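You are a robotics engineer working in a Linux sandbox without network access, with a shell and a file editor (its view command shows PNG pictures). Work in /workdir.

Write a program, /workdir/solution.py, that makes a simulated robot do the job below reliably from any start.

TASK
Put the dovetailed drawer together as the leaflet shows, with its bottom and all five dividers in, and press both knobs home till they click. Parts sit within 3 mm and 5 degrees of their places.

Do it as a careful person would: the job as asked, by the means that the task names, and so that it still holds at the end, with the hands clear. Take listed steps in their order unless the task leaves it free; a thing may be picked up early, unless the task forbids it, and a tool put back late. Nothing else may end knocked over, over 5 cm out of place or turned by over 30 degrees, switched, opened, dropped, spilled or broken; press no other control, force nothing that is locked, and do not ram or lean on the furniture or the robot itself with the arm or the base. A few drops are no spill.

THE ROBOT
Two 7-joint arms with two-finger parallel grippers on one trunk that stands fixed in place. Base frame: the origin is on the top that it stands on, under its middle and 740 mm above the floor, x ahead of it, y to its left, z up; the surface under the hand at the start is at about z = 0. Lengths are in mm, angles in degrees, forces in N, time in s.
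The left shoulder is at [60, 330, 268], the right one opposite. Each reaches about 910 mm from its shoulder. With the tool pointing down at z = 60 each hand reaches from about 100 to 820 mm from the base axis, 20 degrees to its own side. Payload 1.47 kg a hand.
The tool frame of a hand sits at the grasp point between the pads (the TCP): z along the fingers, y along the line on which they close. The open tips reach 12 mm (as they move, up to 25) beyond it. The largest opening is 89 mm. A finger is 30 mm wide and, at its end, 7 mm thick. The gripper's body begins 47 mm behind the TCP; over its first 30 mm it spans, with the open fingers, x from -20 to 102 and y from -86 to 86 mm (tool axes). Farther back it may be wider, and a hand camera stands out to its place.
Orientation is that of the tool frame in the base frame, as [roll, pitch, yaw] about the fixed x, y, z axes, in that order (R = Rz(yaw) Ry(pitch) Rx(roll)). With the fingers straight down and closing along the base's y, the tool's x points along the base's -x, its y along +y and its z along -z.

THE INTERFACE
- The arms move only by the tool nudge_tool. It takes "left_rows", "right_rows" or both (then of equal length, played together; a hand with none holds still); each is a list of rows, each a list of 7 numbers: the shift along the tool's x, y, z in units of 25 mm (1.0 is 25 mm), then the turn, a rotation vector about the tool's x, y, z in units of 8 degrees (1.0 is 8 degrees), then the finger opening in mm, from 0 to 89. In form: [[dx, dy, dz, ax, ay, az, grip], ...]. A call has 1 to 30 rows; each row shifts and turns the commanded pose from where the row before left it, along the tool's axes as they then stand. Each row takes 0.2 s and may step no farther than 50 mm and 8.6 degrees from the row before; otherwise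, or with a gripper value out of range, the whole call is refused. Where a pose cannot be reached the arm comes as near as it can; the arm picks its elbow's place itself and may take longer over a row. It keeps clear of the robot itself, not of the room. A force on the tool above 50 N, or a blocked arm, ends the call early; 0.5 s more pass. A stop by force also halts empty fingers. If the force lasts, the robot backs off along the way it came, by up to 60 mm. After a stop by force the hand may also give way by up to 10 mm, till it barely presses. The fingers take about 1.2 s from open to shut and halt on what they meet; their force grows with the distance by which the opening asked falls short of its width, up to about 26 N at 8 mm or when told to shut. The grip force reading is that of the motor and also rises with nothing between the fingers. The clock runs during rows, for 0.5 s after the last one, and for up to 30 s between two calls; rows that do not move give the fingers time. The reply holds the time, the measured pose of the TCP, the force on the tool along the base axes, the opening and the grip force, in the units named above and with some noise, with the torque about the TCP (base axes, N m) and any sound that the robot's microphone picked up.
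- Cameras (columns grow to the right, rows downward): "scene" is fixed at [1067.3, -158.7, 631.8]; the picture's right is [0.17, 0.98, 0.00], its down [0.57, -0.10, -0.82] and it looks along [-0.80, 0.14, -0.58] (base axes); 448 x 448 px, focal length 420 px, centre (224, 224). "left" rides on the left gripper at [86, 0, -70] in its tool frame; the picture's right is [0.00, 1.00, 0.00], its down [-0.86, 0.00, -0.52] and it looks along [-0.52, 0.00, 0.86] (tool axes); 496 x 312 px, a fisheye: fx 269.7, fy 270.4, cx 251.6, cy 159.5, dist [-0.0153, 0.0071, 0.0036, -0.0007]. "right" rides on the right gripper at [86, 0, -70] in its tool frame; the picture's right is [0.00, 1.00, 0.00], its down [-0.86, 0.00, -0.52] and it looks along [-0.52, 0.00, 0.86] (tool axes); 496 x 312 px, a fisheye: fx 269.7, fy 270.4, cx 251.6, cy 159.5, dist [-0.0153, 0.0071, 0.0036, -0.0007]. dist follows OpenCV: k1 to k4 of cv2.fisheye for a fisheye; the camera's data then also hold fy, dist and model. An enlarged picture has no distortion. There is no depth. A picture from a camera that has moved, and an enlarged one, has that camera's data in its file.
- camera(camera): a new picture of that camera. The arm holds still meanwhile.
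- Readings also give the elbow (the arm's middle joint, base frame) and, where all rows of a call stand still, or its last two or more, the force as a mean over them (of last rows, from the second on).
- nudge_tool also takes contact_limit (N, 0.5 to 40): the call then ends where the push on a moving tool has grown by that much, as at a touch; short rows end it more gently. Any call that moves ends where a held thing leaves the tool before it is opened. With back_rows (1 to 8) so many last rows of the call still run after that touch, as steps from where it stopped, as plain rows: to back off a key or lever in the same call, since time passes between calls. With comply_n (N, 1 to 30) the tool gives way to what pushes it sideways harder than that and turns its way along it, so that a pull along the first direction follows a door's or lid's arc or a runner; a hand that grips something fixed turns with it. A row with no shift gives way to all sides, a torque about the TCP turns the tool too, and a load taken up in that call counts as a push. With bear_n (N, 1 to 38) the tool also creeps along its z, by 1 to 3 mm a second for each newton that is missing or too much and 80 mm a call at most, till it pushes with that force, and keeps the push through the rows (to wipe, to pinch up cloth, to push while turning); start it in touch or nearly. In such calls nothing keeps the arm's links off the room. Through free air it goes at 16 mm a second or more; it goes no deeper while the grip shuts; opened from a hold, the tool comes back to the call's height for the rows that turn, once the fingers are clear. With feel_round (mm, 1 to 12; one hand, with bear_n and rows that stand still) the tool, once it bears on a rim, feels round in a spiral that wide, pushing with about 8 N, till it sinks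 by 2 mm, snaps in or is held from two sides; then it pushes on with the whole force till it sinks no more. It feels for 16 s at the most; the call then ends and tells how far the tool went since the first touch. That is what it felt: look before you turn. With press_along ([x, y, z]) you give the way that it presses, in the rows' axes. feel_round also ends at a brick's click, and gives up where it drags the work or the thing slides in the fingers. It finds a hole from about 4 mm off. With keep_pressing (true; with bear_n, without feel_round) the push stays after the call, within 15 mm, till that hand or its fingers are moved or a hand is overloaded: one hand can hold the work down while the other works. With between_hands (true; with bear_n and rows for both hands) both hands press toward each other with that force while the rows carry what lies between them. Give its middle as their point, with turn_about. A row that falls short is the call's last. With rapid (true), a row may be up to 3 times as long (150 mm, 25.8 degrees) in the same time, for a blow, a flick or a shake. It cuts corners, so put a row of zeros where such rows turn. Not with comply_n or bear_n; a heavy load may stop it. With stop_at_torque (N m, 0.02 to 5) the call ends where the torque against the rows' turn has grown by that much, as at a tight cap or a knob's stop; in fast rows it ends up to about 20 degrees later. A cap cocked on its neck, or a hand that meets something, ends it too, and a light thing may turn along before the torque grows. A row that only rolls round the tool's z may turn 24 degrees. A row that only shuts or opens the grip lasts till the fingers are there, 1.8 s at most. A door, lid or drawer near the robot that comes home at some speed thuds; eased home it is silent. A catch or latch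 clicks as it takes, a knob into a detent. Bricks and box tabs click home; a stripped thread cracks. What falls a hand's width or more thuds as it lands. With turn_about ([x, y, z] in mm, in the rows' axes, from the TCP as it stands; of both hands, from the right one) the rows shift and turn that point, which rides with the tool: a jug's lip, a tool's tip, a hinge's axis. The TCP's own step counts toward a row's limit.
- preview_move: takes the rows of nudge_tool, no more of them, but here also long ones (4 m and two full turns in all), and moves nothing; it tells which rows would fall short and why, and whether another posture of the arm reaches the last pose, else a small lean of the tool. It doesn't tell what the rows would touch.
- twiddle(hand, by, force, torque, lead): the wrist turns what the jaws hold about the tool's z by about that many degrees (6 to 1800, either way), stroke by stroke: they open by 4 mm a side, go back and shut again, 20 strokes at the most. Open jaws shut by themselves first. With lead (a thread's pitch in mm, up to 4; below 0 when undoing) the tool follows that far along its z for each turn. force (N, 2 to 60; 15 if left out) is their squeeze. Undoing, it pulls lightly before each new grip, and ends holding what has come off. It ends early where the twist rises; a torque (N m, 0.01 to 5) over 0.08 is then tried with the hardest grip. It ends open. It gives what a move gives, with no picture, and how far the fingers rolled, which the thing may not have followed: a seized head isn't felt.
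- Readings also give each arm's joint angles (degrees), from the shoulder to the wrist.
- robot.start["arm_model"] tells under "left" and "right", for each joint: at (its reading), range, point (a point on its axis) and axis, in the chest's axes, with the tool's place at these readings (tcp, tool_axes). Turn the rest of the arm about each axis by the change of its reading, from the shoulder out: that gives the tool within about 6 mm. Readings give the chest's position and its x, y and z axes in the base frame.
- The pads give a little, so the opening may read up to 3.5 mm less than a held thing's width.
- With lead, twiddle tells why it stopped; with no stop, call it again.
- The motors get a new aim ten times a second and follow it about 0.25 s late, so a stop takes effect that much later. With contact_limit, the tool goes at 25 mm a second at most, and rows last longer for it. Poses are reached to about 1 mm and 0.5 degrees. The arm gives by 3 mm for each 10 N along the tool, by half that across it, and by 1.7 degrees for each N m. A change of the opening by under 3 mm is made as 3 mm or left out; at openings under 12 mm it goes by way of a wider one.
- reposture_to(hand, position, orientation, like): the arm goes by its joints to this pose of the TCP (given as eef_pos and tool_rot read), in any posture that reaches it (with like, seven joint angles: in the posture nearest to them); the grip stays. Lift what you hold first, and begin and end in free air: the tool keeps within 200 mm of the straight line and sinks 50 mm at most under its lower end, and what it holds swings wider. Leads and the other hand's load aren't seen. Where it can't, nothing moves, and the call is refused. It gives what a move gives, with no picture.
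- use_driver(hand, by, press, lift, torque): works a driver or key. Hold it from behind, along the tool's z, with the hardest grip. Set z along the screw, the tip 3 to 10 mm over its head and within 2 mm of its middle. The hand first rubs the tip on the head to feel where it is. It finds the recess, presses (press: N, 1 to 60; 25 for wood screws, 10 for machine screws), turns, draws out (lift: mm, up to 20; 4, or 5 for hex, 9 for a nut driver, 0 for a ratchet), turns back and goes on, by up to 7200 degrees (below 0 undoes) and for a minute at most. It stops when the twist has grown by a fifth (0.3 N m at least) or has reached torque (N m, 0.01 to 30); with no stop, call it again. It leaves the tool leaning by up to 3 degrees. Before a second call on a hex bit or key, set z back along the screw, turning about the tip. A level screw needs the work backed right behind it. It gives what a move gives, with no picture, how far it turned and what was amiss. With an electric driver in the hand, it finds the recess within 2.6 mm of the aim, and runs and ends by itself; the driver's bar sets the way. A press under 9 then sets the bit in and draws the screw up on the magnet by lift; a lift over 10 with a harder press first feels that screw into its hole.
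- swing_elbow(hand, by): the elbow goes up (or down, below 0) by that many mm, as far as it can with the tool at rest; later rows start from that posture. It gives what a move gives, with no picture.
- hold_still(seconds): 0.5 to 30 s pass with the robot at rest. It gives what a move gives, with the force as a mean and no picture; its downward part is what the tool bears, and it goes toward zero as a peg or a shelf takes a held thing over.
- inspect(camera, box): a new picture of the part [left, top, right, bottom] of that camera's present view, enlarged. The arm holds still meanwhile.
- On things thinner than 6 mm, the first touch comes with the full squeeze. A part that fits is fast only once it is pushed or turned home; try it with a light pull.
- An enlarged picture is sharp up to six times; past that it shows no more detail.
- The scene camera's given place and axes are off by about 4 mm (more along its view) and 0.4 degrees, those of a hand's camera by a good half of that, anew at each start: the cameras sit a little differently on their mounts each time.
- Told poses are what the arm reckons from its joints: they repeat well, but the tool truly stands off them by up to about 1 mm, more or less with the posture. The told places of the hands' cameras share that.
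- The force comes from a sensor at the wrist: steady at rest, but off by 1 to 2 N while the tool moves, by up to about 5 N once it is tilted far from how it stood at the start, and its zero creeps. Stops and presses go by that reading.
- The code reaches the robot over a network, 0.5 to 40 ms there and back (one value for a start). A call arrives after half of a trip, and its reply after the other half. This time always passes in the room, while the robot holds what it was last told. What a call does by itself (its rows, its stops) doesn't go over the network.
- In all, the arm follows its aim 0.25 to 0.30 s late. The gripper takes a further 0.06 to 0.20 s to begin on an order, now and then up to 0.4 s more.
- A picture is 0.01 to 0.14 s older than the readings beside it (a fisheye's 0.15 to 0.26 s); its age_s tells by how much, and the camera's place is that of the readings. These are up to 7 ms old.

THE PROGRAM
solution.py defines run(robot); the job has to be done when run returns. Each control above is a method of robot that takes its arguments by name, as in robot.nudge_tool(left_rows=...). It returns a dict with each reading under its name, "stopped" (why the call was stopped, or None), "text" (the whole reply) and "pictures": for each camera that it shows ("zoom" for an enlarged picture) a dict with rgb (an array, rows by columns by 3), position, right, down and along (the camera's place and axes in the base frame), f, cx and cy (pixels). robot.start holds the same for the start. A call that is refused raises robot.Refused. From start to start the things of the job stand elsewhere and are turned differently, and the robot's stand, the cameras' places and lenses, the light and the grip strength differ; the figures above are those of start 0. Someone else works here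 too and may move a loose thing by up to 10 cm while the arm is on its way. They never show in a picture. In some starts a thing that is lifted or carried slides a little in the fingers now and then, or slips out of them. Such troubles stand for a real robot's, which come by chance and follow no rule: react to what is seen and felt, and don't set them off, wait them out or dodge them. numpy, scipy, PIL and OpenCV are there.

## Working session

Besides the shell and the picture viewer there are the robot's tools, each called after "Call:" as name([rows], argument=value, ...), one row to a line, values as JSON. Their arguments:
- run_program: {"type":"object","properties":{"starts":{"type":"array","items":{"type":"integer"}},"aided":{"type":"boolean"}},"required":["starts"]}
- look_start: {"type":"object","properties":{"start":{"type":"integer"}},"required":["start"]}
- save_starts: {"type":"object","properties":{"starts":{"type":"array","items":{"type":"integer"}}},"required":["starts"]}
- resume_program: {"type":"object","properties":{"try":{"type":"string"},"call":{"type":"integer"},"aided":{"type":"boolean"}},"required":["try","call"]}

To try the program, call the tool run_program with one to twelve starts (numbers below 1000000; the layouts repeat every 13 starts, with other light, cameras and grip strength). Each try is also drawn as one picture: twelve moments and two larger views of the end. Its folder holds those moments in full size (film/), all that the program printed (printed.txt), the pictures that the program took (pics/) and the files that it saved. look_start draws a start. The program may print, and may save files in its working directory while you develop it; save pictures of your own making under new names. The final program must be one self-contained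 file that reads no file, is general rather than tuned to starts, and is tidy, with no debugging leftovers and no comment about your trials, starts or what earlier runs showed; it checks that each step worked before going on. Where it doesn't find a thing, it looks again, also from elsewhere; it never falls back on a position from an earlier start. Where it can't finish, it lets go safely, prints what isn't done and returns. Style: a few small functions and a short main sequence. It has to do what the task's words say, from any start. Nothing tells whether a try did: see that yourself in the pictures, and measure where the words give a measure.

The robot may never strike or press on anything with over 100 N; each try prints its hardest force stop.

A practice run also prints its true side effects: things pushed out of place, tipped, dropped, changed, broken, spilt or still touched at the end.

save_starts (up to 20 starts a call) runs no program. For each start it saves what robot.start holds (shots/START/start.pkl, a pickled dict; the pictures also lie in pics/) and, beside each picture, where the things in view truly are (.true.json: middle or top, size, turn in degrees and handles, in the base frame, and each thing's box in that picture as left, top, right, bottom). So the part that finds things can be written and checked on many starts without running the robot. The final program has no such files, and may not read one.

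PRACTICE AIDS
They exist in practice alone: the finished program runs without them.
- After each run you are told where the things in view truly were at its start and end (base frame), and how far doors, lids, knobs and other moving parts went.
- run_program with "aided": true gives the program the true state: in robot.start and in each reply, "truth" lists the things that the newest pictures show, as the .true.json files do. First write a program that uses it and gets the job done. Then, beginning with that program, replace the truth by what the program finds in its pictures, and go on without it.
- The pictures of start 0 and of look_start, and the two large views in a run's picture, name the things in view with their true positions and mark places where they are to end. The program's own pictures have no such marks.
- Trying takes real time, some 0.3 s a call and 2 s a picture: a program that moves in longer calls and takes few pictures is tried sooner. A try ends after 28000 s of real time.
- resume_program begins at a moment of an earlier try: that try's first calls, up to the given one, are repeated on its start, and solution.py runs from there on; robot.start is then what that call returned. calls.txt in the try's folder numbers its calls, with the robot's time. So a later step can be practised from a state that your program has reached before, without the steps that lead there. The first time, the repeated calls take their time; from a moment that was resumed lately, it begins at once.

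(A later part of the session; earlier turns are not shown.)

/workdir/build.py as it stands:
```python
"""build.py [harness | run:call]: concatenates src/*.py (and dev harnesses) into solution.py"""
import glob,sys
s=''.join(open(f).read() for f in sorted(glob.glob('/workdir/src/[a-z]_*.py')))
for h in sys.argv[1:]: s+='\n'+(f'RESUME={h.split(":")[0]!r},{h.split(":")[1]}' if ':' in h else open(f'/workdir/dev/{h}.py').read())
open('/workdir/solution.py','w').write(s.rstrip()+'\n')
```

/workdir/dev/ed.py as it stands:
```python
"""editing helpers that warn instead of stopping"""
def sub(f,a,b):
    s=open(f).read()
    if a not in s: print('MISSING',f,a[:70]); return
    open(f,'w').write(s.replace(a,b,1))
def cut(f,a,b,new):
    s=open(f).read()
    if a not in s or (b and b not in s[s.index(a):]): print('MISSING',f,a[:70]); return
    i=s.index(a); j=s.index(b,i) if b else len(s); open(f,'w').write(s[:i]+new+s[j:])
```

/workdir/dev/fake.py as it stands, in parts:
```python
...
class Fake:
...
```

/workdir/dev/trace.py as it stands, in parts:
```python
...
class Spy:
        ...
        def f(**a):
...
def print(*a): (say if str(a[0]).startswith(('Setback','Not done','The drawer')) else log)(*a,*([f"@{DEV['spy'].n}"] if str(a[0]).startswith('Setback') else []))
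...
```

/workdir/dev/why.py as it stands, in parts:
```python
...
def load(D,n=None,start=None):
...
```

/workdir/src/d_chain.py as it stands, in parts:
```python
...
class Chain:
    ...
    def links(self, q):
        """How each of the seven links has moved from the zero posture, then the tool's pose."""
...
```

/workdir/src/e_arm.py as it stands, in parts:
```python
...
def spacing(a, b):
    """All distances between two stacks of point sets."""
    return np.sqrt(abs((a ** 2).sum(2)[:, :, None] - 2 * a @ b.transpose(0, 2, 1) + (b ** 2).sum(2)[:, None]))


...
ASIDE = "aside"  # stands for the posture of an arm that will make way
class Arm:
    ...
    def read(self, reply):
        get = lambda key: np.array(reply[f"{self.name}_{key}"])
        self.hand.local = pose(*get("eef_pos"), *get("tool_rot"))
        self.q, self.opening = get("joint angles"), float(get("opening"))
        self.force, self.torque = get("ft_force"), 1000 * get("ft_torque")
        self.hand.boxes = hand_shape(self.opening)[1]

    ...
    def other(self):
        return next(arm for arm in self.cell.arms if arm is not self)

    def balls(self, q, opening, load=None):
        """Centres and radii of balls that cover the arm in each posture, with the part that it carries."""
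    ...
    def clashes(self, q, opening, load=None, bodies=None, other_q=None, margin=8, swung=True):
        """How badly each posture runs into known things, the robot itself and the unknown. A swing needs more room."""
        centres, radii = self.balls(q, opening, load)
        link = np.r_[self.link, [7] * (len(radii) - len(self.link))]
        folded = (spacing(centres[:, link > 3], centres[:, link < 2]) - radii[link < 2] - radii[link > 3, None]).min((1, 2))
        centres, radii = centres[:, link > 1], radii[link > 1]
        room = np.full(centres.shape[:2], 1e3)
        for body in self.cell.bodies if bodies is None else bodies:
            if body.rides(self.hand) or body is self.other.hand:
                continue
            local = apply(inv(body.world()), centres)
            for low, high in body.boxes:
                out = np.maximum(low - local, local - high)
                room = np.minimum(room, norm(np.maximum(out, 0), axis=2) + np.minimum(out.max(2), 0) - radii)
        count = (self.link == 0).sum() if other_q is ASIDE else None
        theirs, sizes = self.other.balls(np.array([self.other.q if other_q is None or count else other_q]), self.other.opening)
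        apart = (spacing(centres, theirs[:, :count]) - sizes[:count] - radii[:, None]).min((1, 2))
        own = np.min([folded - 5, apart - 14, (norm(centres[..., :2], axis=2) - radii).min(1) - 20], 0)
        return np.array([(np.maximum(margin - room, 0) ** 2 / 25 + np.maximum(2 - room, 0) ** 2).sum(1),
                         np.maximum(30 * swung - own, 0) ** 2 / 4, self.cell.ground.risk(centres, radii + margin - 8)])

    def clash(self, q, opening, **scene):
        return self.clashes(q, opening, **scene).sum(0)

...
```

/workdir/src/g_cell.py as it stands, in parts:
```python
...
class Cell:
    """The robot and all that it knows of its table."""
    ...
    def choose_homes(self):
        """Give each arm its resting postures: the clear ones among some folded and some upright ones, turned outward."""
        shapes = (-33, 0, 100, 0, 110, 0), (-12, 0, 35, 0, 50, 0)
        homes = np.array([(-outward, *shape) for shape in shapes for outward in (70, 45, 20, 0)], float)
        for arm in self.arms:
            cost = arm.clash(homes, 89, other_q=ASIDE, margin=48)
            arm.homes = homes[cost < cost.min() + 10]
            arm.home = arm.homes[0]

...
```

```bash
cd /workdir; python3 - <<'E'
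exec(open('dev/ed.py').read())
cut('src/e_arm.py','        count = (self.link == 0).sum()','        own = np.min','''        postures = self.other.homes if other_q is ASIDE else np.array([self.other.q if other_q is None else other_q])
        theirs, sizes = self.other.balls(postures, self.other.opening)
        n = len(self.tubes) if other_q is ASIDE else None
        apart = np.max([(spacing(centres, balls[None, :n]) - sizes[:n] - radii[:, None]).min((1, 2)) for balls in theirs], 0)
''')
cut('src/g_cell.py','        shapes = (-33','            arm.homes = homes','''        homes = np.array([(-outward, -33, 0, 100, 0, 110, 0) for outward in (70, 45, 20, 0)]
                         + [(-outward, -20, 0, 35, 0, 35, 0) for outward in (0, 60, 120)], float)
        for arm in self.arms:
            cost = arm.clash(homes, 89, other_q=homes[0], margin=40)
''')
E
cat > /tmp/d2.py <<'E'
exec(open('/workdir/dev/why.py').read())
homes = np.array([(-outward, -33, 0, 100, 0, 110, 0) for outward in (70, 45, 20, 0)]+ [(-outward, -20, 0, 35, 0, 35, 0) for outward in (0, 60, 120)], float)
for S in range(45,57):
    D=f'/workdir/runs/029_start{S}'
    n=min(int(f.split('_')[-1][:-4]) for f in glob.glob(D+'/state_*.pkl'))
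    c,k=load(D,n)
    if S==45: print(c.arms[0].chain.links(homes)[:,7,:3,3].T)
    print(S,*[a.clash(homes,89,other_q=homes[0],margin=40) for a in c.arms])
c=Cell(Fake(pickle.load(open(D+'/start.pkl','rb'))))
for a in c.arms: print(a.clash(homes,89,other_q=homes[0],margin=40),a.home)
E
python3 /tmp/d2.py; python3 build.py trace
run2(){ (python3 dev/smoke.py $1 > /tmp/s$1.txt 2>&1 &  python3 dev/smoke.py $2 > /tmp/s$2.txt 2>&1; wait; cat /tmp/s$1.txt /tmp/s$2.txt); }
run2 52 55; run2 45 48
```

```text
[[ 148.  243.  303.  318.  163.  112.    9.]
 [ 573.  513.  418.  330.  330.  419.  419.]
 [ 505.  505.  505.  505. 1129. 1129. 1129.]]
45 [0. 0. 0. 0. 0. 0. 0.] [1175.    5.    0.    0.    0.    0.    0.]
46 [0. 0. 0. 0. 0. 0. 0.] [1295.   10.    0.    0.    0.    0.    0.]
47 [0. 0. 0. 0. 0. 0. 0.] [30.  4.  0.  0.  0.  0.  0.]
48 [0. 0. 0. 0. 0. 0. 0.] [1314.   10.    0.    0.    0.    0.    0.]
49 [0. 0. 0. 0. 0. 0. 0.] [0. 0. 0. 0. 0. 0. 0.]
50 [0. 0. 0. 0. 0. 0. 0.] [1293.   10.    0.    0.    0.    0.    0.]
51 [0. 0. 0. 0. 0. 0. 0.] [0. 0. 0. 0. 0. 0. 0.]
52 [2985. 1401.   51.    0.    0.    0.    0.] [0. 0. 0. 0. 0. 0. 0.]
53 [0. 0. 0. 0. 0. 0. 0.] [0. 0. 0. 0. 0. 0. 0.]
54 [0. 0. 0. 0. 0. 0. 0.] [1326.   10.    0.    0.    0.    0.    0.]
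55 [0. 0. 0. 0. 0. 0. 0.] [1473.   14.    0.    0.    0.    0.    0.]
56 [0. 0. 0. 0. 0. 0. 0.] [1468.   14.    0.    0.    0.    0.    0.]
[3261. 1569.  103.    0.    0.    0.    0.] [  0. -33.   0. 100.   0. 110.   0.]
[3146. 1472.   73.    0.    0.    0.    0.] [  0. -33.   0. 100.   0. 110.   0.]
homes [318. 330.] [ 148. -573.] knob:0rr front:0ll left side:0ll right sid:0ll bottom:49rl back:0ll long divi:0rr long divi:0rr short div:27rr short div:27ll short div:27ll knob:4rr knob:3rr The drawer is together, and both knobs are home.
calls 1052 t 0.0
52 site [ 336.6 -281.8    0.     0.    -0.    15. ] 63s
homes [148. 573.] [ 303. -418.] front:0ll left side:0ll right sid:2ll bottom:2lr back:8rr long divi:0rr long divi:0rr short div:27rr short div:27rr short div:27rr knob:300 knob:1ll knob:4ll knob:6ll The drawer is together, and both knobs are home.
calls 1053 t 0.0
55 site [ 263.4  -18.2    0.     0.    -0.  -165. ] 79s
homes [148. 573.] [ 243. -513.] front:0ll left side:0ll right sid:2rr bottom:2lr back:0rr long divi:0rr long divi:0rr short div:27rr short div:27rr short div:27rr knob:8ll knob:300 knob:3ll knob:6ll The drawer is together, and both knobs are home.
calls 1053 t 0.0
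45 site [ 263.4  -38.2    0.     0.    -0.  -165. ] 76s
homes [148. 573.] [ 303. -418.] front:0ll left side:3ll right sid:0ll bottom:1rl back:0rr long divi:0ll long divi:0ll short div:27rr short div:27rr short div:27rr knob:5rr knob:163rr knob:0rr knob:7rr The drawer is together, and both knobs are home.
calls 1036 t 0.0
48 site [ 336.6 -141.8    0.     0.    -0.    15. ] 72s
```

```bash
cd /workdir; sed -i 's/cost < cost.min() + 10\]/cost < cost.min() + 3]/' src/g_cell.py; python3 build.py trace; rm -rf /tmp/src_v6; cp -r src /tmp/src_v6
```

```text
(no output)
```

Call:
run_program(starts=[57,58,59,60,61,62,63,64,65,66,67,68], aided=true)

```text
start 57: the program ran to its end; ended at 495 s after 348 calls; force stops 0; side effects: none; picture: runs/033_start57/film.png
truly, at the start (base frame, mm): oak drawer front middle [204.0, -128.0, 31.0], turned -80.0 degrees; left drawer side middle [350.0, -330.0, 31.0], turned -79.0 degrees; right drawer side middle [376.0, -221.0, 31.0], turned -111.0 degrees; drawer back middle [406.0, -378.0, 25.0], turned 2.0 degrees; plywood drawer bottom middle [385.0, 187.0, 84.0], turned -60.0 degrees; long divider middle [325.0, 152.0, 32.0], turned -60.0 degrees; long divider middle [356.0, 170.0, 32.0], turned -60.0 degrees; short divider middle [232.0, 97.0, 32.0], turned -60.0 degrees; short divider middle [263.0, 115.0, 32.0], turned -60.0 degrees; short divider middle [294.0, 134.0, 32.0], turned -60.0 degrees; walnut knob middle [462.0, -427.0, 10.0], turned -132.0 degrees; walnut knob middle [157.0, -290.0, 10.0], turned 137.0 degrees; dovetailed drawer leaflet middle [585.0, -61.0, 133.0], turned -91.0 degrees; divider rack middle [310.0, 143.0, 13.0], turned -60.0 degrees; knob block middle [235.0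, -320.0, 8.0], turned -90.0 degrees; cup hinge middle [365.0, 347.0, 38.0], turned -78.0 degrees
truly, at the end (base frame, mm): oak drawer front middle [340.0, -152.0, 31.0], turned 0.0 degrees; left drawer side middle [241.0, -75.0, 31.0], turned 0.0 degrees; right drawer side middle [438.0, -75.0, 31.0], turned 0.0 degrees; drawer back middle [406.0, -378.0, 25.0], turned 2.0 degrees; plywood drawer bottom middle [385.0, 187.0, 84.0], turned -60.0 degrees; long divider middle [325.0, 152.0, 32.0], turned -60.0 degrees; long divider middle [356.0, 170.0, 32.0], turned -60.0 degrees; short divider middle [232.0, 97.0, 32.0], turned -60.0 degrees; short divider middle [263.0, 115.0, 32.0], turned -60.0 degrees; short divider middle [294.0, 134.0, 32.0], turned -60.0 degrees; walnut knob middle [462.0, -427.0, 10.0], turned -132.0 degrees; walnut knob middle [157.0, -290.0, 10.0], turned 137.0 degrees; divider rack middle [310.0, 143.0, 13.0], turned -60.0 degrees; cup hinge middle [445.0, 347.0, 38.0], turned -99.0 degrees; hinge cover middle [282.0, 347.0, 5.0], turned -84.0 degrees; dovetailed drawer leaflet middle [585.0, -61.0, 133.0], turned -91.0 degrees
truly, parts that move: way bar (green end pushed in: it drives in; red: o slides from -5 (shut) to 5 (open) mm: 5 at the start, 5 to 5 on the way, 5 at the end; electric cross screwdriver shaft turns from 0 (shut) to 360 (open) degrees: -0 at the start, -0 to -0 on the way, -0 at the end
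ENDED 348 ValueError('The truth value of an array with more than one element is ambiguous. Use a.any() or a.all()')
calls 348 t 494.8

start 58: the program ran to its end; ended at 448 s after 312 calls; force stops 0; side effects: none; picture: runs/033_start58/film.png
truly, at the start (base frame, mm): oak drawer front middle [230.0, -92.0, 31.0], turned -96.0 degrees; left drawer side middle [339.0, -268.0, 31.0], turned -119.0 degrees; right drawer side middle [327.0, -346.0, 31.0], turned -81.0 degrees; drawer back middle [364.0, -425.0, 25.0], turned -6.0 degrees; plywood drawer bottom middle [428.0, 205.0, 84.0], turned -67.0 degrees; long divider middle [365.0, 179.0, 32.0], turned -67.0 degrees; long divider middle [398.0, 193.0, 32.0], turned -67.0 degrees; short divider middle [265.0, 138.0, 32.0], turned -67.0 degrees; short divider middle [298.0, 151.0, 32.0], turned -67.0 degrees; short divider middle [331.0, 165.0, 32.0], turned -67.0 degrees; walnut knob middle [430.0, -52.0, 10.0], turned 93.0 degrees; walnut knob middle [100.0, -423.0, 10.0], turned -39.0 degrees; divider rack middle [348.0, 172.0, 13.0], turned -67.0 degrees; dovetailed drawer leaflet middle [596.0, -125.0, 133.0], turned -91.0 degrees; cup hinge middle [395.0, 347.0, 38.0], turned -99.0 degrees; cup hinge middle [315.0, 347.0, 38.0], turned -78.0 degrees
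truly, at the end (base frame, mm): oak drawer front middle [261.0, -31.0, 31.0], turned -165.0 degrees; left drawer side middle [376.0, -81.0, 31.0], turned -165.0 degrees; right drawer side middle [185.0, -130.0, 31.0], turned -165.0 degrees; drawer back middle [364.0, -425.0, 25.0], turned -6.0 degrees; plywood drawer bottom middle [428.0, 205.0, 84.0], turned -67.0 degrees; long divider middle [365.0, 179.0, 32.0], turned -67.0 degrees; long divider middle [398.0, 193.0, 32.0], turned -67.0 degrees; short divider middle [265.0, 138.0, 32.0], turned -67.0 degrees; short divider middle [298.0, 151.0, 32.0], turned -67.0 degrees; short divider middle [331.0, 165.0, 32.0], turned -67.0 degrees; walnut knob middle [430.0, -52.0, 10.0], turned 93.0 degrees; walnut knob middle [100.0, -423.0, 10.0], turned -39.0 degrees; divider rack middle [348.0, 172.0, 13.0], turned -67.0 degrees; cup hinge middle [395.0, 347.0, 38.0], turned -99.0 degrees; cup hinge middle [315.0, 347.0, 38.0], turned -78.0 degrees; hinge cover middle [232.0, 347.0, 5.0], turned -84.0 degrees
truly, parts that move: way bar (green end pushed in: it drives in; red: o slides from -5 (shut) to 5 (open) mm: 5 at the start, 5 to 5 on the way, 5 at the end
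ENDED 312 ValueError('The truth value of an array with more than one element is ambiguous. Use a.any() or a.all()')
calls 312 t 447.8

start 59: the program ran to its end; ended at 458 s after 334 calls; force stops 0; side effects: none; picture: runs/033_start59/film.png
truly, at the start (base frame, mm): oak drawer front middle [150.0, -67.0, 31.0], turned -82.0 degrees; left drawer side middle [297.0, -222.0, 31.0], turned -88.0 degrees; right drawer side middle [317.0, -267.0, 31.0], turned -94.0 degrees; drawer back middle [322.0, -318.0, 25.0], turned -7.0 degrees; plywood drawer bottom middle [340.0, 220.0, 84.0], turned -95.0 degrees; long divider middle [271.0, 225.0, 32.0], turned -95.0 degrees; long divider middle [307.0, 222.0, 32.0], turned -95.0 degrees; short divider middle [164.0, 235.0, 32.0], turned -95.0 degrees; short divider middle [200.0, 232.0, 32.0], turned -95.0 degrees; short divider middle [235.0, 228.0, 32.0], turned -95.0 degrees; walnut knob middle [37.0, -220.0, 10.0], turned -127.0 degrees; walnut knob middle [270.0, -172.0, 10.0], turned -58.0 degrees; dovetailed drawer leaflet middle [557.0, -163.0, 133.0], turned -91.0 degrees; divider rack middle [253.0, 227.0, 13.0], turned -95.0 degrees; knob block middle [185.0, -270.0, 8.0], turned -90.0 degrees; cup hinge middle [395.0, 397.0, 38.0], turned -99.0 degrees
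truly, at the end (base frame, mm): oak drawer front middle [322.0, 34.0, 31.0], turned 180.0 degrees; left drawer side middle [420.0, -44.0, 31.0], turned 179.0 degrees; right drawer side middle [224.0, -43.0, 31.0], turned 180.0 degrees; drawer back middle [322.0, -318.0, 25.0], turned -7.0 degrees; plywood drawer bottom middle [340.0, 220.0, 84.0], turned -95.0 degrees; long divider middle [271.0, 225.0, 32.0], turned -95.0 degrees; long divider middle [307.0, 222.0, 32.0], turned -95.0 degrees; short divider middle [164.0, 235.0, 32.0], turned -95.0 degrees; short divider middle [200.0, 232.0, 32.0], turned -95.0 degrees; short divider middle [235.0, 228.0, 32.0], turned -95.0 degrees; walnut knob middle [37.0, -220.0, 10.0], turned -127.0 degrees; walnut knob middle [270.0, -172.0, 10.0], turned -58.0 degrees; divider rack middle [253.0, 227.0, 13.0], turned -95.0 degrees; cup hinge middle [315.0, 397.0, 38.0], turned -78.0 degrees; cup hinge middle [395.0, 397.0, 38.0], turned -99.0 degrees; hinge cover middle [232.0, 397.0, 5.0], turned -84.0 degrees
ENDED 334 ValueError('The truth value of an array with more than one element is ambiguous. Use a.any() or a.all()')
calls 334 t 458.2

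start 60: the program ran to its end; ended at 2032 s after 1492 calls; force stops 0; side effects: none; picture: runs/033_start60/film.png
truly, at the start (base frame, mm): oak drawer front middle [292.0, 240.0, 31.0], turned 38.0 degrees; left drawer side middle [239.0, 344.0, 31.0], turned 71.0 degrees; right drawer side middle [340.0, 490.0, 31.0], turned 35.0 degrees; drawer back middle [399.0, 526.0, 25.0], turned 143.0 degrees; plywood drawer bottom middle [12.0, 185.0, 84.0], turned 52.0 degrees; long divider middle [66.0, 142.0, 32.0], turned 52.0 degrees; long divider middle [38.0, 164.0, 32.0], turned 52.0 degrees; short divider middle [151.0, 75.0, 32.0], turned 52.0 degrees; short divider middle [123.0, 97.0, 32.0], turned 52.0 degrees; short divider middle [94.0, 120.0, 32.0], turned 52.0 degrees; walnut knob middle [175.0, 271.0, 10.0], turned -129.0 degrees; walnut knob middle [127.0, 424.0, 10.0], turned 33.0 degrees; knob block middle [414.0, 392.0, 8.0], turned 45.0 degrees; dovetailed drawer leaflet middle [46.0, 582.0, 133.0], turned 42.0 degrees
truly, at the end (base frame, mm): oak drawer front middle [362.0, 229.0, 31.0], turned -179.0 degrees; left drawer side middle [462.0, 153.0, 31.0], turned -179.0 degrees; right drawer side middle [266.0, 150.0, 31.0], turned -179.0 degrees; drawer back middle [399.0, 526.0, 25.0], turned 143.0 degrees; plywood drawer bottom middle [364.0, 148.0, 10.0], turned -179.0 degrees; long divider middle [66.0, 142.0, 32.0], turned 52.0 degrees; long divider middle [38.0, 164.0, 32.0], turned 52.0 degrees; short divider middle [151.0, 75.0, 32.0], turned 52.0 degrees; short divider middle [123.0, 97.0, 32.0], turned 52.0 degrees; short divider middle [94.0, 120.0, 32.0], turned 52.0 degrees; walnut knob middle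 [173.0, 273.0, 10.0], turned -177.0 degrees; walnut knob middle [127.0, 424.0, 10.0], turned 33.0 degrees; knob block middle [414.0, 392.0, 8.0], turned 45.0 degrees; dovetailed drawer leaflet middle [46.0, 582.0, 133.0], turned 42.0 degrees
Setback: the bottom does not go in. @706
Setback: the bottom does not go in. @1050
Setback: the bottom is not to be seen between the fingers. @1361
ENDED 1492 ValueError('The truth value of an array with more than one element is ambiguous. Use a.any() or a.all()')
calls 1492 t 2032.3

start 61: the program ran to its end; ended at 417 s after 309 calls; force stops 0; side effects: none; picture: runs/033_start61/film.png
truly, at the start (base frame, mm): oak drawer front middle [179.0, -53.0, 31.0], turned -67.0 degrees; left drawer side middle [314.0, -213.0, 31.0], turned -78.0 degrees; right drawer side middle [368.0, -271.0, 31.0], turned -85.0 degrees; drawer back middle [330.0, -378.0, 25.0], turned 6.0 degrees; plywood drawer bottom middle [426.0, 214.0, 84.0], turned -80.0 degrees; long divider middle [358.0, 202.0, 32.0], turned -80.0 degrees; long divider middle [393.0, 208.0, 32.0], turned -80.0 degrees; short divider middle [252.0, 183.0, 32.0], turned -80.0 degrees; short divider middle [287.0, 189.0, 32.0], turned -80.0 degrees; short divider middle [322.0, 196.0, 32.0], turned -80.0 degrees; walnut knob middle [275.0, 30.0, 10.0], turned -97.0 degrees; walnut knob middle [365.0, 60.0, 10.0], turned -161.0 degrees; dovetailed drawer leaflet middle [581.0, -94.0, 133.0], turned -88.0 degrees; divider rack middle [340.0, 199.0, 13.0], turned -80.0 degrees; knob block middle [185.0, -270.0, 8.0], turned -90.0 degrees; cup hinge middle [395.0, 397.0, 38.0], turned -99.0 degrees
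truly, at the end (base frame, mm): oak drawer front middle [338.0, -152.0, 31.0], turned 15.0 degrees; left drawer side middle [224.0, -103.0, 31.0], turned 15.0 degrees; right drawer side middle [412.0, -52.0, 31.0], turned 16.0 degrees; plywood drawer bottom middle [426.0, 214.0, 84.0], turned -80.0 degrees; long divider middle [358.0, 202.0, 32.0], turned -80.0 degrees; long divider middle [393.0, 208.0, 32.0], turned -80.0 degrees; short divider middle [252.0, 183.0, 32.0], turned -80.0 degrees; short divider middle [287.0, 189.0, 32.0], turned -80.0 degrees; short divider middle [322.0, 196.0, 32.0], turned -80.0 degrees; walnut knob middle [275.0, 30.0, 10.0], turned -97.0 degrees; walnut knob middle [365.0, 60.0, 10.0], turned -161.0 degrees; divider rack middle [340.0, 199.0, 13.0], turned -80.0 degrees; cup hinge middle [395.0, 397.0, 38.0], turned -99.0 degrees; cup hinge middle [315.0, 397.0, 38.0], turned -78.0 degrees; hinge cover middle [232.0, 397.0, 5.0], turned -84.0 degrees; hinge cover middle [170.0, 397.0, 5.0], turned -95.0 degrees
ENDED 309 ValueError('The truth value of an array with more than one element is ambiguous. Use a.any() or a.all()')
calls 309 t 417.1

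start 62: the program ran to its end; ended at 487 s after 331 calls; force stops 0; side effects: none; picture: runs/033_start62/film.png
truly, at the start (base frame, mm): oak drawer front middle [236.0, -123.0, 31.0], turned -68.0 degrees; left drawer side middle [398.0, -252.0, 31.0], turned -73.0 degrees; right drawer side middle [396.0, -348.0, 31.0], turned -89.0 degrees; drawer back middle [407.0, -412.0, 25.0], turned -10.0 degrees; plywood drawer bottom middle [352.0, 201.0, 84.0], turned -64.0 degrees; long divider middle [291.0, 171.0, 32.0], turned -64.0 degrees; long divider middle [323.0, 187.0, 32.0], turned -64.0 degrees; short divider middle [194.0, 123.0, 32.0], turned -64.0 degrees; short divider middle [226.0, 139.0, 32.0], turned -64.0 degrees; short divider middle [258.0, 155.0, 32.0], turned -64.0 degrees; walnut knob middle [371.0, -163.0, 10.0], turned 0.0 degrees; walnut knob middle [452.0, -189.0, 10.0], turned -121.0 degrees; dovetailed drawer leaflet middle [626.0, -186.0, 133.0], turned -90.0 degrees; knob block middle [235.0, -320.0, 8.0], turned -90.0 degrees; divider rack middle [274.0, 163.0, 13.0], turned -64.0 degrees; cup hinge middle [365.0, 347.0, 38.0], turned -78.0 degrees
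truly, at the end (base frame, mm): oak drawer front middle [379.0, 32.0, 31.0], turned -180.0 degrees; left drawer side middle [477.0, -45.0, 31.0], turned -180.0 degrees; right drawer side middle [281.0, -45.0, 31.0], turned -180.0 degrees; drawer back middle [407.0, -412.0, 25.0], turned -10.0 degrees; plywood drawer bottom middle [352.0, 201.0, 84.0], turned -64.0 degrees; long divider middle [291.0, 171.0, 32.0], turned -64.0 degrees; long divider middle [323.0, 187.0, 32.0], turned -64.0 degrees; short divider middle [194.0, 123.0, 32.0], turned -64.0 degrees; short divider middle [226.0, 139.0, 32.0], turned -64.0 degrees; short divider middle [258.0, 155.0, 32.0], turned -64.0 degrees; walnut knob middle [371.0, -163.0, 10.0], turned 0.0 degrees; walnut knob middle [452.0, -189.0, 10.0], turned -121.0 degrees; divider rack middle [274.0, 163.0, 13.0], turned -64.0 degrees; cup hinge middle [365.0, 347.0, 38.0], turned -78.0 degrees; cup hinge middle [445.0, 347.0, 38.0], turned -99.0 degrees; hinge cover middle [282.0, 347.0, 5.0], turned -84.0 degrees
truly, parts that move: way bar (green end pushed in: it drives in; red: o slides from -5 (shut) to 5 (open) mm: 5 at the start, 5 to 5 on the way, 5 at the end; electric cross screwdriver shaft turns from 0 (shut) to 360 (open) degrees: -0 at the start, -0 to -0 on the way, -0 at the end
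ENDED 331 ValueError('The truth value of an array with more than one element is ambiguous. Use a.any() or a.all()')
calls 331 t 486.7

start 63: the program ran to its end; ended at 448 s after 315 calls; force stops 0; side effects: none; picture: runs/033_start63/film.png
truly, at the start (base frame, mm): oak drawer front middle [208.0, -66.0, 31.0], turned -103.0 degrees; left drawer side middle [366.0, -177.0, 31.0], turned -84.0 degrees; right drawer side middle [349.0, -274.0, 31.0], turned -89.0 degrees; drawer back middle [278.0, -359.0, 25.0], turned 2.0 degrees; plywood drawer bottom middle [379.0, 160.0, 84.0], turned -99.0 degrees; long divider middle [311.0, 171.0, 32.0], turned -99.0 degrees; long divider middle [347.0, 165.0, 32.0], turned -99.0 degrees; short divider middle [204.0, 187.0, 32.0], turned -99.0 degrees; short divider middle [240.0, 182.0, 32.0], turned -99.0 degrees; short divider middle [275.0, 176.0, 32.0], turned -99.0 degrees; walnut knob middle [93.0, -186.0, 10.0], turned -166.0 degrees; walnut knob middle [120.0, -95.0, 10.0], turned -164.0 degrees; dovetailed drawer leaflet middle [555.0, -149.0, 133.0], turned -90.0 degrees; divider rack middle [293.0, 174.0, 13.0], turned -99.0 degrees; knob block middle [185.0, -270.0, 8.0], turned -90.0 degrees; cup hinge middle [395.0, 397.0, 38.0], turned -99.0 degrees
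truly, at the end (base frame, mm): oak drawer front middle [339.0, -132.0, 31.0], turned 15.0 degrees; left drawer side middle [224.0, -83.0, 31.0], turned 15.0 degrees; right drawer side middle [413.0, -31.0, 31.0], turned 16.0 degrees; drawer back middle [278.0, -359.0, 25.0], turned 2.0 degrees; plywood drawer bottom middle [379.0, 160.0, 84.0], turned -99.0 degrees; long divider middle [311.0, 171.0, 32.0], turned -99.0 degrees; long divider middle [347.0, 165.0, 32.0], turned -99.0 degrees; short divider middle [204.0, 187.0, 32.0], turned -99.0 degrees; short divider middle [240.0, 182.0, 32.0], turned -99.0 degrees; short divider middle [275.0, 176.0, 32.0], turned -99.0 degrees; walnut knob middle [93.0, -186.0, 10.0], turned -166.0 degrees; walnut knob middle [121.0, -98.0, 10.0], turned -115.0 degrees; divider rack middle [293.0, 174.0, 13.0], turned -99.0 degrees; cup hinge middle [395.0, 397.0, 38.0], turned -99.0 degrees; cup hinge middle [315.0, 397.0, 38.0], turned -78.0 degrees; hinge cover middle [232.0, 397.0, 5.0], turned -84.0 degrees
ENDED 315 ValueError('The truth value of an array with more than one element is ambiguous. Use a.any() or a.all()')
calls 315 t 447.7

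start 64: the program ran to its end; ended at 778 s after 554 calls; force stops 0; side effects: none; picture: runs/033_start64/film.png
truly, at the start (base frame, mm): oak drawer front middle [142.0, -50.0, 31.0], turned -92.0 degrees; left drawer side middle [247.0, -152.0, 31.0], turned -123.0 degrees; right drawer side middle [318.0, -271.0, 31.0], turned -85.0 degrees; drawer back middle [331.0, -320.0, 25.0], turned 0.0 degrees; plywood drawer bottom middle [364.0, 192.0, 84.0], turned -117.0 degrees; long divider middle [303.0, 224.0, 32.0], turned -117.0 degrees; long divider middle [335.0, 207.0, 32.0], turned -117.0 degrees; short divider middle [207.0, 273.0, 32.0], turned -117.0 degrees; short divider middle [239.0, 257.0, 32.0], turned -117.0 degrees; short divider middle [271.0, 240.0, 32.0], turned -117.0 degrees; walnut knob middle [202.0, 89.0, 10.0], turned 85.0 degrees; walnut knob middle [414.0, -384.0, 10.0], turned 82.0 degrees; dovetailed drawer leaflet middle [573.0, -94.0, 133.0], turned -93.0 degrees; divider rack middle [287.0, 232.0, 13.0], turned -117.0 degrees; knob block middle [185.0, -270.0, 8.0], turned -90.0 degrees; cup hinge middle [395.0, 397.0, 38.0], turned -99.0 degrees
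truly, at the end (base frame, mm): oak drawer front middle [301.0, -90.0, 31.0], turned -14.0 degrees; left drawer side middle [227.0, 9.0, 31.0], turned -15.0 degrees; right drawer side middle [415.0, -39.0, 31.0], turned -14.0 degrees; drawer back middle [331.0, -320.0, 25.0], turned 0.0 degrees; plywood drawer bottom middle [364.0, 192.0, 84.0], turned -117.0 degrees; long divider middle [303.0, 224.0, 32.0], turned -117.0 degrees; long divider middle [335.0, 207.0, 32.0], turned -117.0 degrees; short divider middle [207.0, 273.0, 32.0], turned -117.0 degrees; short divider middle [239.0, 257.0, 32.0], turned -117.0 degrees; short divider middle [271.0, 240.0, 32.0], turned -117.0 degrees; walnut knob middle [202.0, 89.0, 10.0], turned 85.0 degrees; divider rack middle [287.0, 232.0, 13.0], turned -117.0 degrees; cup hinge middle [395.0, 397.0, 38.0], turned -99.0 degrees; cup hinge middle [315.0, 397.0, 38.0], turned -78.0 degrees; hinge cover middle [232.0, 397.0, 5.0], turned -84.0 degrees; hinge cover middle [170.0, 397.0, 5.0], turned -95.0 degrees
truly, parts that move: way bar (green end pushed in: it drives in; red: o slides from -5 (shut) to 5 (open) mm: 5 at the start, 5 to 5 on the way, 5 at the end; electric cross screwdriver shaft turns from 0 (shut) to 360 (open) degrees: -0 at the start, -0 to -0 on the way, -0 at the end
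Setback: the right side has slipped out of the left hand. @254
ENDED 554 ValueError('The truth value of an array with more than one element is ambiguous. Use a.any() or a.all()')
calls 554 t 777.7

start 65: the program ran to its end; ended at 463 s after 344 calls; force stops 0; side effects: hinges leaflet is still touched; picture: runs/033_start65/film.png
truly, at the start (base frame, mm): oak drawer front middle [326.0, -101.0, 31.0], turned 8.0 degrees; left drawer side middle [407.0, 84.0, 31.0], turned -6.0 degrees; right drawer side middle [541.0, 60.0, 31.0], turned -15.0 degrees; drawer back middle [611.0, 104.0, 25.0], turned 95.0 degrees; plywood drawer bottom middle [117.0, 170.0, 84.0], turned 23.0 degrees; long divider middle [144.0, 107.0, 32.0], turned 23.0 degrees; long divider middle [130.0, 140.0, 32.0], turned 23.0 degrees; short divider middle [187.0, 8.0, 32.0], turned 23.0 degrees; short divider middle [172.0, 41.0, 32.0], turned 23.0 degrees; short divider middle [158.0, 74.0, 32.0], turned 23.0 degrees; walnut knob middle [536.0, -174.0, 10.0], turned -55.0 degrees; walnut knob middle [261.0, -191.0, 10.0], turned -16.0 degrees; dovetailed drawer leaflet middle [399.0, 346.0, 133.0], turned -1.0 degrees; knob block middle [520.0, -65.0, 8.0], turned 0.0 degrees; divider rack middle [151.0, 91.0, 13.0], turned 23.0 degrees
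truly, at the end (base frame, mm): oak drawer front middle [339.0, -126.0, 31.0], turned 180.0 degrees; left drawer side middle [437.0, -203.0, 31.0], turned -180.0 degrees; right drawer side middle [242.0, -203.0, 31.0], turned -180.0 degrees; drawer back middle [611.0, 104.0, 25.0], turned 95.0 degrees; plywood drawer bottom middle [117.0, 170.0, 84.0], turned 23.0 degrees; long divider middle [144.0, 107.0, 32.0], turned 23.0 degrees; long divider middle [130.0, 140.0, 32.0], turned 23.0 degrees; short divider middle [187.0, 8.0, 32.0], turned 23.0 degrees; short divider middle [172.0, 41.0, 32.0], turned 23.0 degrees; short divider middle [158.0, 74.0, 32.0], turned 23.0 degrees; walnut knob middle [536.0, -174.0, 10.0], turned -55.0 degrees; walnut knob middle [350.0, 114.0, 10.0], turned 8.0 degrees; divider rack middle [151.0, 91.0, 13.0], turned 23.0 degrees; dovetailed drawer leaflet middle [399.0, 346.0, 133.0], turned -1.0 degrees; cup hinge middle [-147.0, 145.0, 38.0], turned -9.0 degrees; cup hinge middle [-147.0, 65.0, 38.0], turned 12.0 degrees
ENDED 344 ValueError('The truth value of an array with more than one element is ambiguous. Use a.any() or a.all()')
calls 344 t 462.9

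start 66: the program ran to its end; ended at 496 s after 365 calls; force stops 0; side effects: none; picture: runs/033_start66/film.png
truly, at the start (base frame, mm): oak drawer front middle [238.0, -87.0, 31.0], turned -92.0 degrees; left drawer side middle [412.0, -253.0, 31.0], turned -73.0 degrees; right drawer side middle [355.0, -348.0, 31.0], turned -97.0 degrees; drawer back middle [290.0, -400.0, 25.0], turned 5.0 degrees; plywood drawer bottom middle [396.0, 201.0, 84.0], turned -61.0 degrees; long divider middle [336.0, 168.0, 32.0], turned -61.0 degrees; long divider middle [368.0, 186.0, 32.0], turned -61.0 degrees; short divider middle [242.0, 116.0, 32.0], turned -61.0 degrees; short divider middle [273.0, 134.0, 32.0], turned -61.0 degrees; short divider middle [305.0, 151.0, 32.0], turned -61.0 degrees; walnut knob middle [109.0, -159.0, 10.0], turned -50.0 degrees; walnut knob middle [302.0, -193.0, 10.0], turned -59.0 degrees; divider rack middle [320.0, 160.0, 13.0], turned -61.0 degrees; cup hinge middle [445.0, 347.0, 38.0], turned -99.0 degrees; cup hinge middle [365.0, 347.0, 38.0], turned -78.0 degrees; dovetailed drawer leaflet middle [625.0, -190.0, 133.0], turned -95.0 degrees
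truly, at the end (base frame, mm): oak drawer front middle [379.0, -136.0, 31.0], turned 1.0 degrees; left drawer side middle [281.0, -60.0, 31.0], turned 0.0 degrees; right drawer side middle [475.0, -57.0, 31.0], turned 1.0 degrees; drawer back middle [290.0, -400.0, 25.0], turned 5.0 degrees; plywood drawer bottom middle [396.0, 201.0, 84.0], turned -61.0 degrees; long divider middle [336.0, 168.0, 32.0], turned -61.0 degrees; long divider middle [368.0, 186.0, 32.0], turned -61.0 degrees; short divider middle [242.0, 116.0, 32.0], turned -61.0 degrees; short divider middle [273.0, 134.0, 32.0], turned -61.0 degrees; short divider middle [305.0, 151.0, 32.0], turned -61.0 degrees; walnut knob middle [109.0, -159.0, 10.0], turned -50.0 degrees; walnut knob middle [150.0, -74.0, 10.0], turned -7.0 degrees; divider rack middle [320.0, 160.0, 13.0], turned -61.0 degrees; cup hinge middle [445.0, 347.0, 38.0], turned -99.0 degrees; cup hinge middle [365.0, 347.0, 38.0], turned -78.0 degrees; hinge cover middle [282.0, 347.0, 5.0], turned -84.0 degrees
truly, parts that move: way bar (green end pushed in: it drives in; red: o slides from -5 (shut) to 5 (open) mm: 5 at the start, 5 to 5 on the way, 5 at the end; electric cross screwdriver shaft turns from 0 (shut) to 360 (open) degrees: -0 at the start, -0 to -0 on the way, -0 at the end
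ENDED 365 ValueError('The truth value of an array with more than one element is ambiguous. Use a.any() or a.all()')
calls 365 t 496.4

start 67: the program ran to its end; ended at 441 s after 317 calls; force stops 0; side effects: none; picture: runs/033_start67/film.png
truly, at the start (base frame, mm): oak drawer front middle [200.0, -56.0, 31.0], turned -70.0 degrees; left drawer side middle [297.0, -239.0, 31.0], turned -102.0 degrees; right drawer side middle [342.0, -307.0, 31.0], turned -89.0 degrees; drawer back middle [287.0, -359.0, 25.0], turned 5.0 degrees; plywood drawer bottom middle [394.0, 169.0, 84.0], turned -123.0 degrees; long divider middle [336.0, 206.0, 32.0], turned -123.0 degrees; long divider middle [366.0, 187.0, 32.0], turned -123.0 degrees; short divider middle [245.0, 265.0, 32.0], turned -123.0 degrees; short divider middle [275.0, 245.0, 32.0], turned -123.0 degrees; short divider middle [306.0, 226.0, 32.0], turned -123.0 degrees; walnut knob middle [104.0, -68.0, 10.0], turned -131.0 degrees; walnut knob middle [313.0, -175.0, 10.0], turned -42.0 degrees; dovetailed drawer leaflet middle [571.0, -179.0, 133.0], turned -90.0 degrees; divider rack middle [321.0, 216.0, 13.0], turned -123.0 degrees; cup hinge middle [395.0, 397.0, 38.0], turned -99.0 degrees; cup hinge middle [315.0, 397.0, 38.0], turned -78.0 degrees
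truly, at the end (base frame, mm): oak drawer front middle [262.0, 10.0, 31.0], turned -165.0 degrees; left drawer side middle [376.0, -39.0, 31.0], turned -165.0 degrees; right drawer side middle [187.0, -89.0, 31.0], turned -165.0 degrees; drawer back middle [287.0, -359.0, 25.0], turned 5.0 degrees; plywood drawer bottom middle [394.0, 169.0, 84.0], turned -123.0 degrees; long divider middle [336.0, 206.0, 32.0], turned -123.0 degrees; long divider middle [366.0, 187.0, 32.0], turned -123.0 degrees; short divider middle [245.0, 265.0, 32.0], turned -123.0 degrees; short divider middle [275.0, 245.0, 32.0], turned -123.0 degrees; short divider middle [306.0, 226.0, 32.0], turned -123.0 degrees; walnut knob middle [313.0, -175.0, 10.0], turned -42.0 degrees; divider rack middle [321.0, 216.0, 13.0], turned -123.0 degrees; cup hinge middle [395.0, 397.0, 38.0], turned -99.0 degrees; cup hinge middle [315.0, 397.0, 38.0], turned -78.0 degrees; hinge cover middle [232.0, 397.0, 5.0], turned -84.0 degrees; hinge cover middle [170.0, 397.0, 5.0], turned -95.0 degrees
ENDED 317 ValueError('The truth value of an array with more than one element is ambiguous. Use a.any() or a.all()')
calls 317 t 440.9

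start 68: the program ran to its end; ended at 413 s after 306 calls; force stops 0; side effects: none; picture: runs/033_start68/film.png
truly, at the start (base frame, mm): oak drawer front middle [205.0, -61.0, 31.0], turned -73.0 degrees; left drawer side middle [332.0, -222.0, 31.0], turned -93.0 degrees; right drawer side middle [331.0, -275.0, 31.0], turned -85.0 degrees; drawer back middle [247.0, -353.0, 25.0], turned -1.0 degrees; plywood drawer bottom middle [339.0, 183.0, 84.0], turned -122.0 degrees; long divider middle [281.0, 220.0, 32.0], turned -122.0 degrees; long divider middle [311.0, 201.0, 32.0], turned -122.0 degrees; short divider middle [190.0, 278.0, 32.0], turned -122.0 degrees; short divider middle [220.0, 259.0, 32.0], turned -122.0 degrees; short divider middle [250.0, 239.0, 32.0], turned -122.0 degrees; walnut knob middle [464.0, -389.0, 10.0], turned 160.0 degrees; walnut knob middle [89.0, -166.0, 10.0], turned -68.0 degrees; dovetailed drawer leaflet middle [548.0, -75.0, 133.0], turned -98.0 degrees; divider rack middle [266.0, 230.0, 13.0], turned -122.0 degrees; knob block middle [185.0, -270.0, 8.0], turned -90.0 degrees; cup hinge middle [395.0, 397.0, 38.0], turned -99.0 degrees
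truly, at the end (base frame, mm): oak drawer front middle [301.0, 35.0, 31.0], turned 180.0 degrees; left drawer side middle [398.0, -42.0, 31.0], turned 180.0 degrees; right drawer side middle [203.0, -42.0, 31.0], turned -180.0 degrees; drawer back middle [247.0, -353.0, 25.0], turned -1.0 degrees; plywood drawer bottom middle [339.0, 183.0, 84.0], turned -122.0 degrees; long divider middle [281.0, 220.0, 32.0], turned -122.0 degrees; long divider middle [311.0, 201.0, 32.0], turned -122.0 degrees; short divider middle [190.0, 278.0, 32.0], turned -122.0 degrees; short divider middle [220.0, 259.0, 32.0], turned -122.0 degrees; short divider middle [250.0, 239.0, 32.0], turned -122.0 degrees; walnut knob middle [464.0, -389.0, 10.0], turned 160.0 degrees; walnut knob middle [89.0, -166.0, 10.0], turned -68.0 degrees; divider rack middle [266.0, 230.0, 13.0], turned -122.0 degrees; cup hinge middle [315.0, 397.0, 38.0], turned -78.0 degrees; cup hinge middle [395.0, 397.0, 38.0], turned -99.0 degrees; hinge cover middle [232.0, 397.0, 5.0], turned -84.0 degrees
ENDED 306 ValueError('The truth value of an array with more than one element is ambiguous. Use a.any() or a.all()')
calls 306 t 412.9
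```

```bash
cd /workdir; tail -42 runs/033_start57/log.txt | cut -c1-260; grep -h "ROUTE.*None\|REFUSED\|GOFAIL" runs/033_start57/log.txt | cut -c1-260
```

```text
342 491s ROUTE right 0 3 [ 32.  -0.   2. 122.  -0.  59. 124.] [ 56.  28.   0.  85.  -0.  68. 115.] 0.1s
343 492s    repos r n0 limNone pos [418.7 -30.  195.9] rot [174.4  -5.8 -79.5] F [-0.3 -0.4  0.3] M [0.1, -0.03, 0.0] o 23.2 q [ 36   7   5 112  -3  68 122]   
344 494s    repos r n0 limNone pos [397.4 171.8 198. ] rot [179.9  -0.1 -59.5] F [-0.1  0.   0. ] M [0.03, 0.0, 0.01] o 23.2 q [ 55  28   1  85   0  68 116]   
348 495s FIT#18 3 views; bottom: moved [ 1.3  1.   0.7  3.1  0.  -0.1];
348 495s        bottom 0.65 err [ 1.2 -0.3 -0.1] yaw 0.4 tilt 93
348 495s ENDED 348 ValueError('The truth value of an array with more than one element is ambiguous. Use a.any() or a.all()')
348 495s Traceback (most recent call last):
  File "solution.py", line 1913, in run
    try: (resumed if 'RESUME' in globals() else _run)(DEV['spy'])
         ~~~~~~~~~~~~~~~~~~~~~~~~~~~~~~~~~~~~~~~~~~~~^^^^^^^^^^^^
  File "solution.py", line 1811, in run
    assemble(cell, kit)
    ~~~~~~~~^^^^^^^^^^^
  File "solution.py", line 1764, in assemble
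    step(cell, kit, part)
    ~~~~^^^^^^^^^^^^^^^^^
  File "solution.py", line 1872, in g
    log('>>',name,*tag); r=f(*a,**k); log('<<',name,*tag,r if isinstance(r,(bool,np.bool_)) else ''); return r
                           ~^^^^^^^^
  File "solution.py", line 1685, in slide_in_bottom
    way, site = fetch(cell, kit, bottom), kit.drawer.world()
                ~~~~~^^^^^^^^^^^^^^^^^^^
  File "solution.py", line 1584, in fetch
    pick(way.picker, part, way.hold)
    ~~~~^^^^^^^^^^^^^^^^^^^^^^^^^^^^
  File "solution.py", line 1872, in g
    log('>>',name,*tag); r=f(*a,**k); log('<<',name,*tag,r if isinstance(r,(bool,np.bool_)) else ''); return r
                           ~^^^^^^^^
  File "solution.py", line 1290, in pick
    spot(arm, part, 8)
    ~~~~^^^^^^^^^^^^^^
  File "solution.py", line 1250, in spot
    if refit(arm.look(*ends(part, (1 + upright) / 2)), arm.cell.bodies, {part: unsure}, search)[part] < SURE:
       ~~~~~^^^^^^^^^^^^^^^^^^^^^^^^^^^^^^^^^^^^^^^^^^^^^^^^^^^^^^^^^^^^^^^^^^^^^^^^^^^^^^^^^^^
  File "solution.py", line 421, in refit
    fit(views, bodies, {b: np.multiply(free[b], 3 if any(p.rides(b) for p in poor) else 1) for b in free}, 12)
    ~~~^^^^^^^^^^^^^^^^^^^^^^^^^^^^^^^^^^^^^^^^^^^^^^^^^^^^^^^^^^^^^^^^^^^^^^^^^^^^^^^^^^^^^^^^^^^^^^^^^^^^^^^
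  File "solution.py", line 1859, in fit
    if len(free)==1 and list(free.values())[0]==(3,1,3,0.3,3,0.3): FITS.pop(); return r
                        ^^^^^^^^^^^^^^^^^^^^^^^^^^^^^^^^^^^^^^^^^
ValueError: The truth value of an array with more than one element is ambiguous. Use a.any() or a.all()
```

```bash
cd /workdir; python3 - <<'E'
exec(open('dev/ed.py').read())
sub('dev/trace.py',"list(free.values())[0]==(3,1,3,0.3,3,0.3)","tuple(list(free.values())[0])==(3,1,3,0.3,3,0.3)")
E
tail -60 runs/033_start65/log.txt | grep -v "^  " | tail -22| cut -c1-200; grep -c REFUSED runs/033_*/log.txt; grep -h REFUSED runs/033_*/log.txt | cut -c1-330 | head -30; ls runs/033_start65/film
```

```text
332 447s FIT#21 6 views; drawer: moved [ 0.1 -0.2 -0.   0.  -0.  -0.1]; witness: moved [ 0.2  1.2  0.5  0.2 -0.  -0. ]; left side: moved [ 0.   0.   0.  -0.   0.  -0.1]; right side: moved [ 0.2  0.1  
332 447s        front 0.97 err [ 1.1 -1.2 -0.2] yaw 0.1 tilt 90
332 447s        left side 0.87 err [-1.3 -0.5 -0.2] yaw 0.4 tilt 0
332 447s        right side 0.92 err [-0.9 -1.5 -0.2] yaw 0.4 tilt 0
332 447s PROUD right side [ 0.2 -0.2] 1.0
333 448s    nudge l n3 limNone pos [ 240.7 -203.2  195.6] rot [179.4   0.   90.5] F [ 0.2  0.6 -0.6] M [-0.08, 0.02, 0.01] o 26.4 q [ 84  20 -15  98   5  63 158]   
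333 448s << drop_in right side 
333 448s >> slide_in_bottom bottom
333 448s >> pick left bottom
334 450s    nudge l n1 limNone pos [ 240.5 -203.   195.5] rot [179.4  -0.1  90.4] F [ 0.1  0.3 -0.2] M [-0.05, 0.02, 0.0] o 23.2 q [ 84  20 -15  98   5  63 158]   
335 453s    repos r n0 limNone pos [ 377.4 -477.3  383.8] rot [-177.8   17.   -33.7] F [-0.1 -0.3 -0.2] M [0.04, -0.01, -0.02] o 0.0 q [-26  -9  -2 100   4 106   7]   
336 455s    repos r n0 limNone pos [ 149.  -573.2  505. ] rot [-180.    -3.1  -69.9] F [ 0.  -0.8 -0.4] M [0.1, 0.0, 0.0] o 0.0 q [-69 -33   0 100   0 110   0]   
337 457s    nudge l n5 limNone pos [ 360.6 -203.7  234.6] rot [179.6  -0.2  90.1] F [ 0.4  0.2 -0.1] M [-0.05, 0.05, 0.0] o 23.2 q [ 73  29 -16  77   8  74 146]   
338 458s    repos l n0 limNone pos [324.7   8.8 346.7] rot [178.5  15.9  50.7] F [0.  0.2 0. ] M [-0.03, 0.0, 0.02] o 23.2 q [ 31 -15   9 115  19  79  88]   
339 460s    repos l n0 limNone pos [255.  181.4 238. ] rot [179.7  -0.1  23.4] F [ 0.  -0.1  0. ] M [0.01, 0.0, 0.0] o 23.2 q [ -7 -59  33 152  28  83  31]   
340 462s    nudge l n5 limNone pos [134.7 182.1 198.1] rot [180.   -0.1  23.3] F [0.2 0.  0. ] M [0.0, 0.03, 0.0] o 23.2 q [ 12 -87  34 165  34  99  43]   ['the left upper arm leant on something, up t
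344 463s FIT#22 3 views; bottom: moved [-0.4  1.2  0.3  2.9  0.  -0. ];
344 463s        bottom 0.69 err [-0.3 -1.   0.4] yaw 0.2 tilt 93
344 463s ENDED 344 ValueError('The truth value of an array with more than one element is ambiguous. Use a.any() or a.all()')
344 463s Traceback (most recent call last):
ValueError: The truth value of an array with more than one element is ambiguous. Use a.any() or a.all()

runs/033_start57/log.txt:0
runs/033_start58/log.txt:0
runs/033_start59/log.txt:0
runs/033_start60/log.txt:0
runs/033_start61/log.txt:0
runs/033_start62/log.txt:0
runs/033_start63/log.txt:0
runs/033_start64/log.txt:0
runs/033_start65/log.txt:0
runs/033_start66/log.txt:0
runs/033_start67/log.txt:0
runs/033_start68/log.txt:0
00_0s.png
01_18s.png
02_43s.png
03_60s.png
04_78s.png
05_132s.png
06_165s.png
07_245s.png
08_288s.png
09_338s.png
10_417s.png
11_463s.png
```

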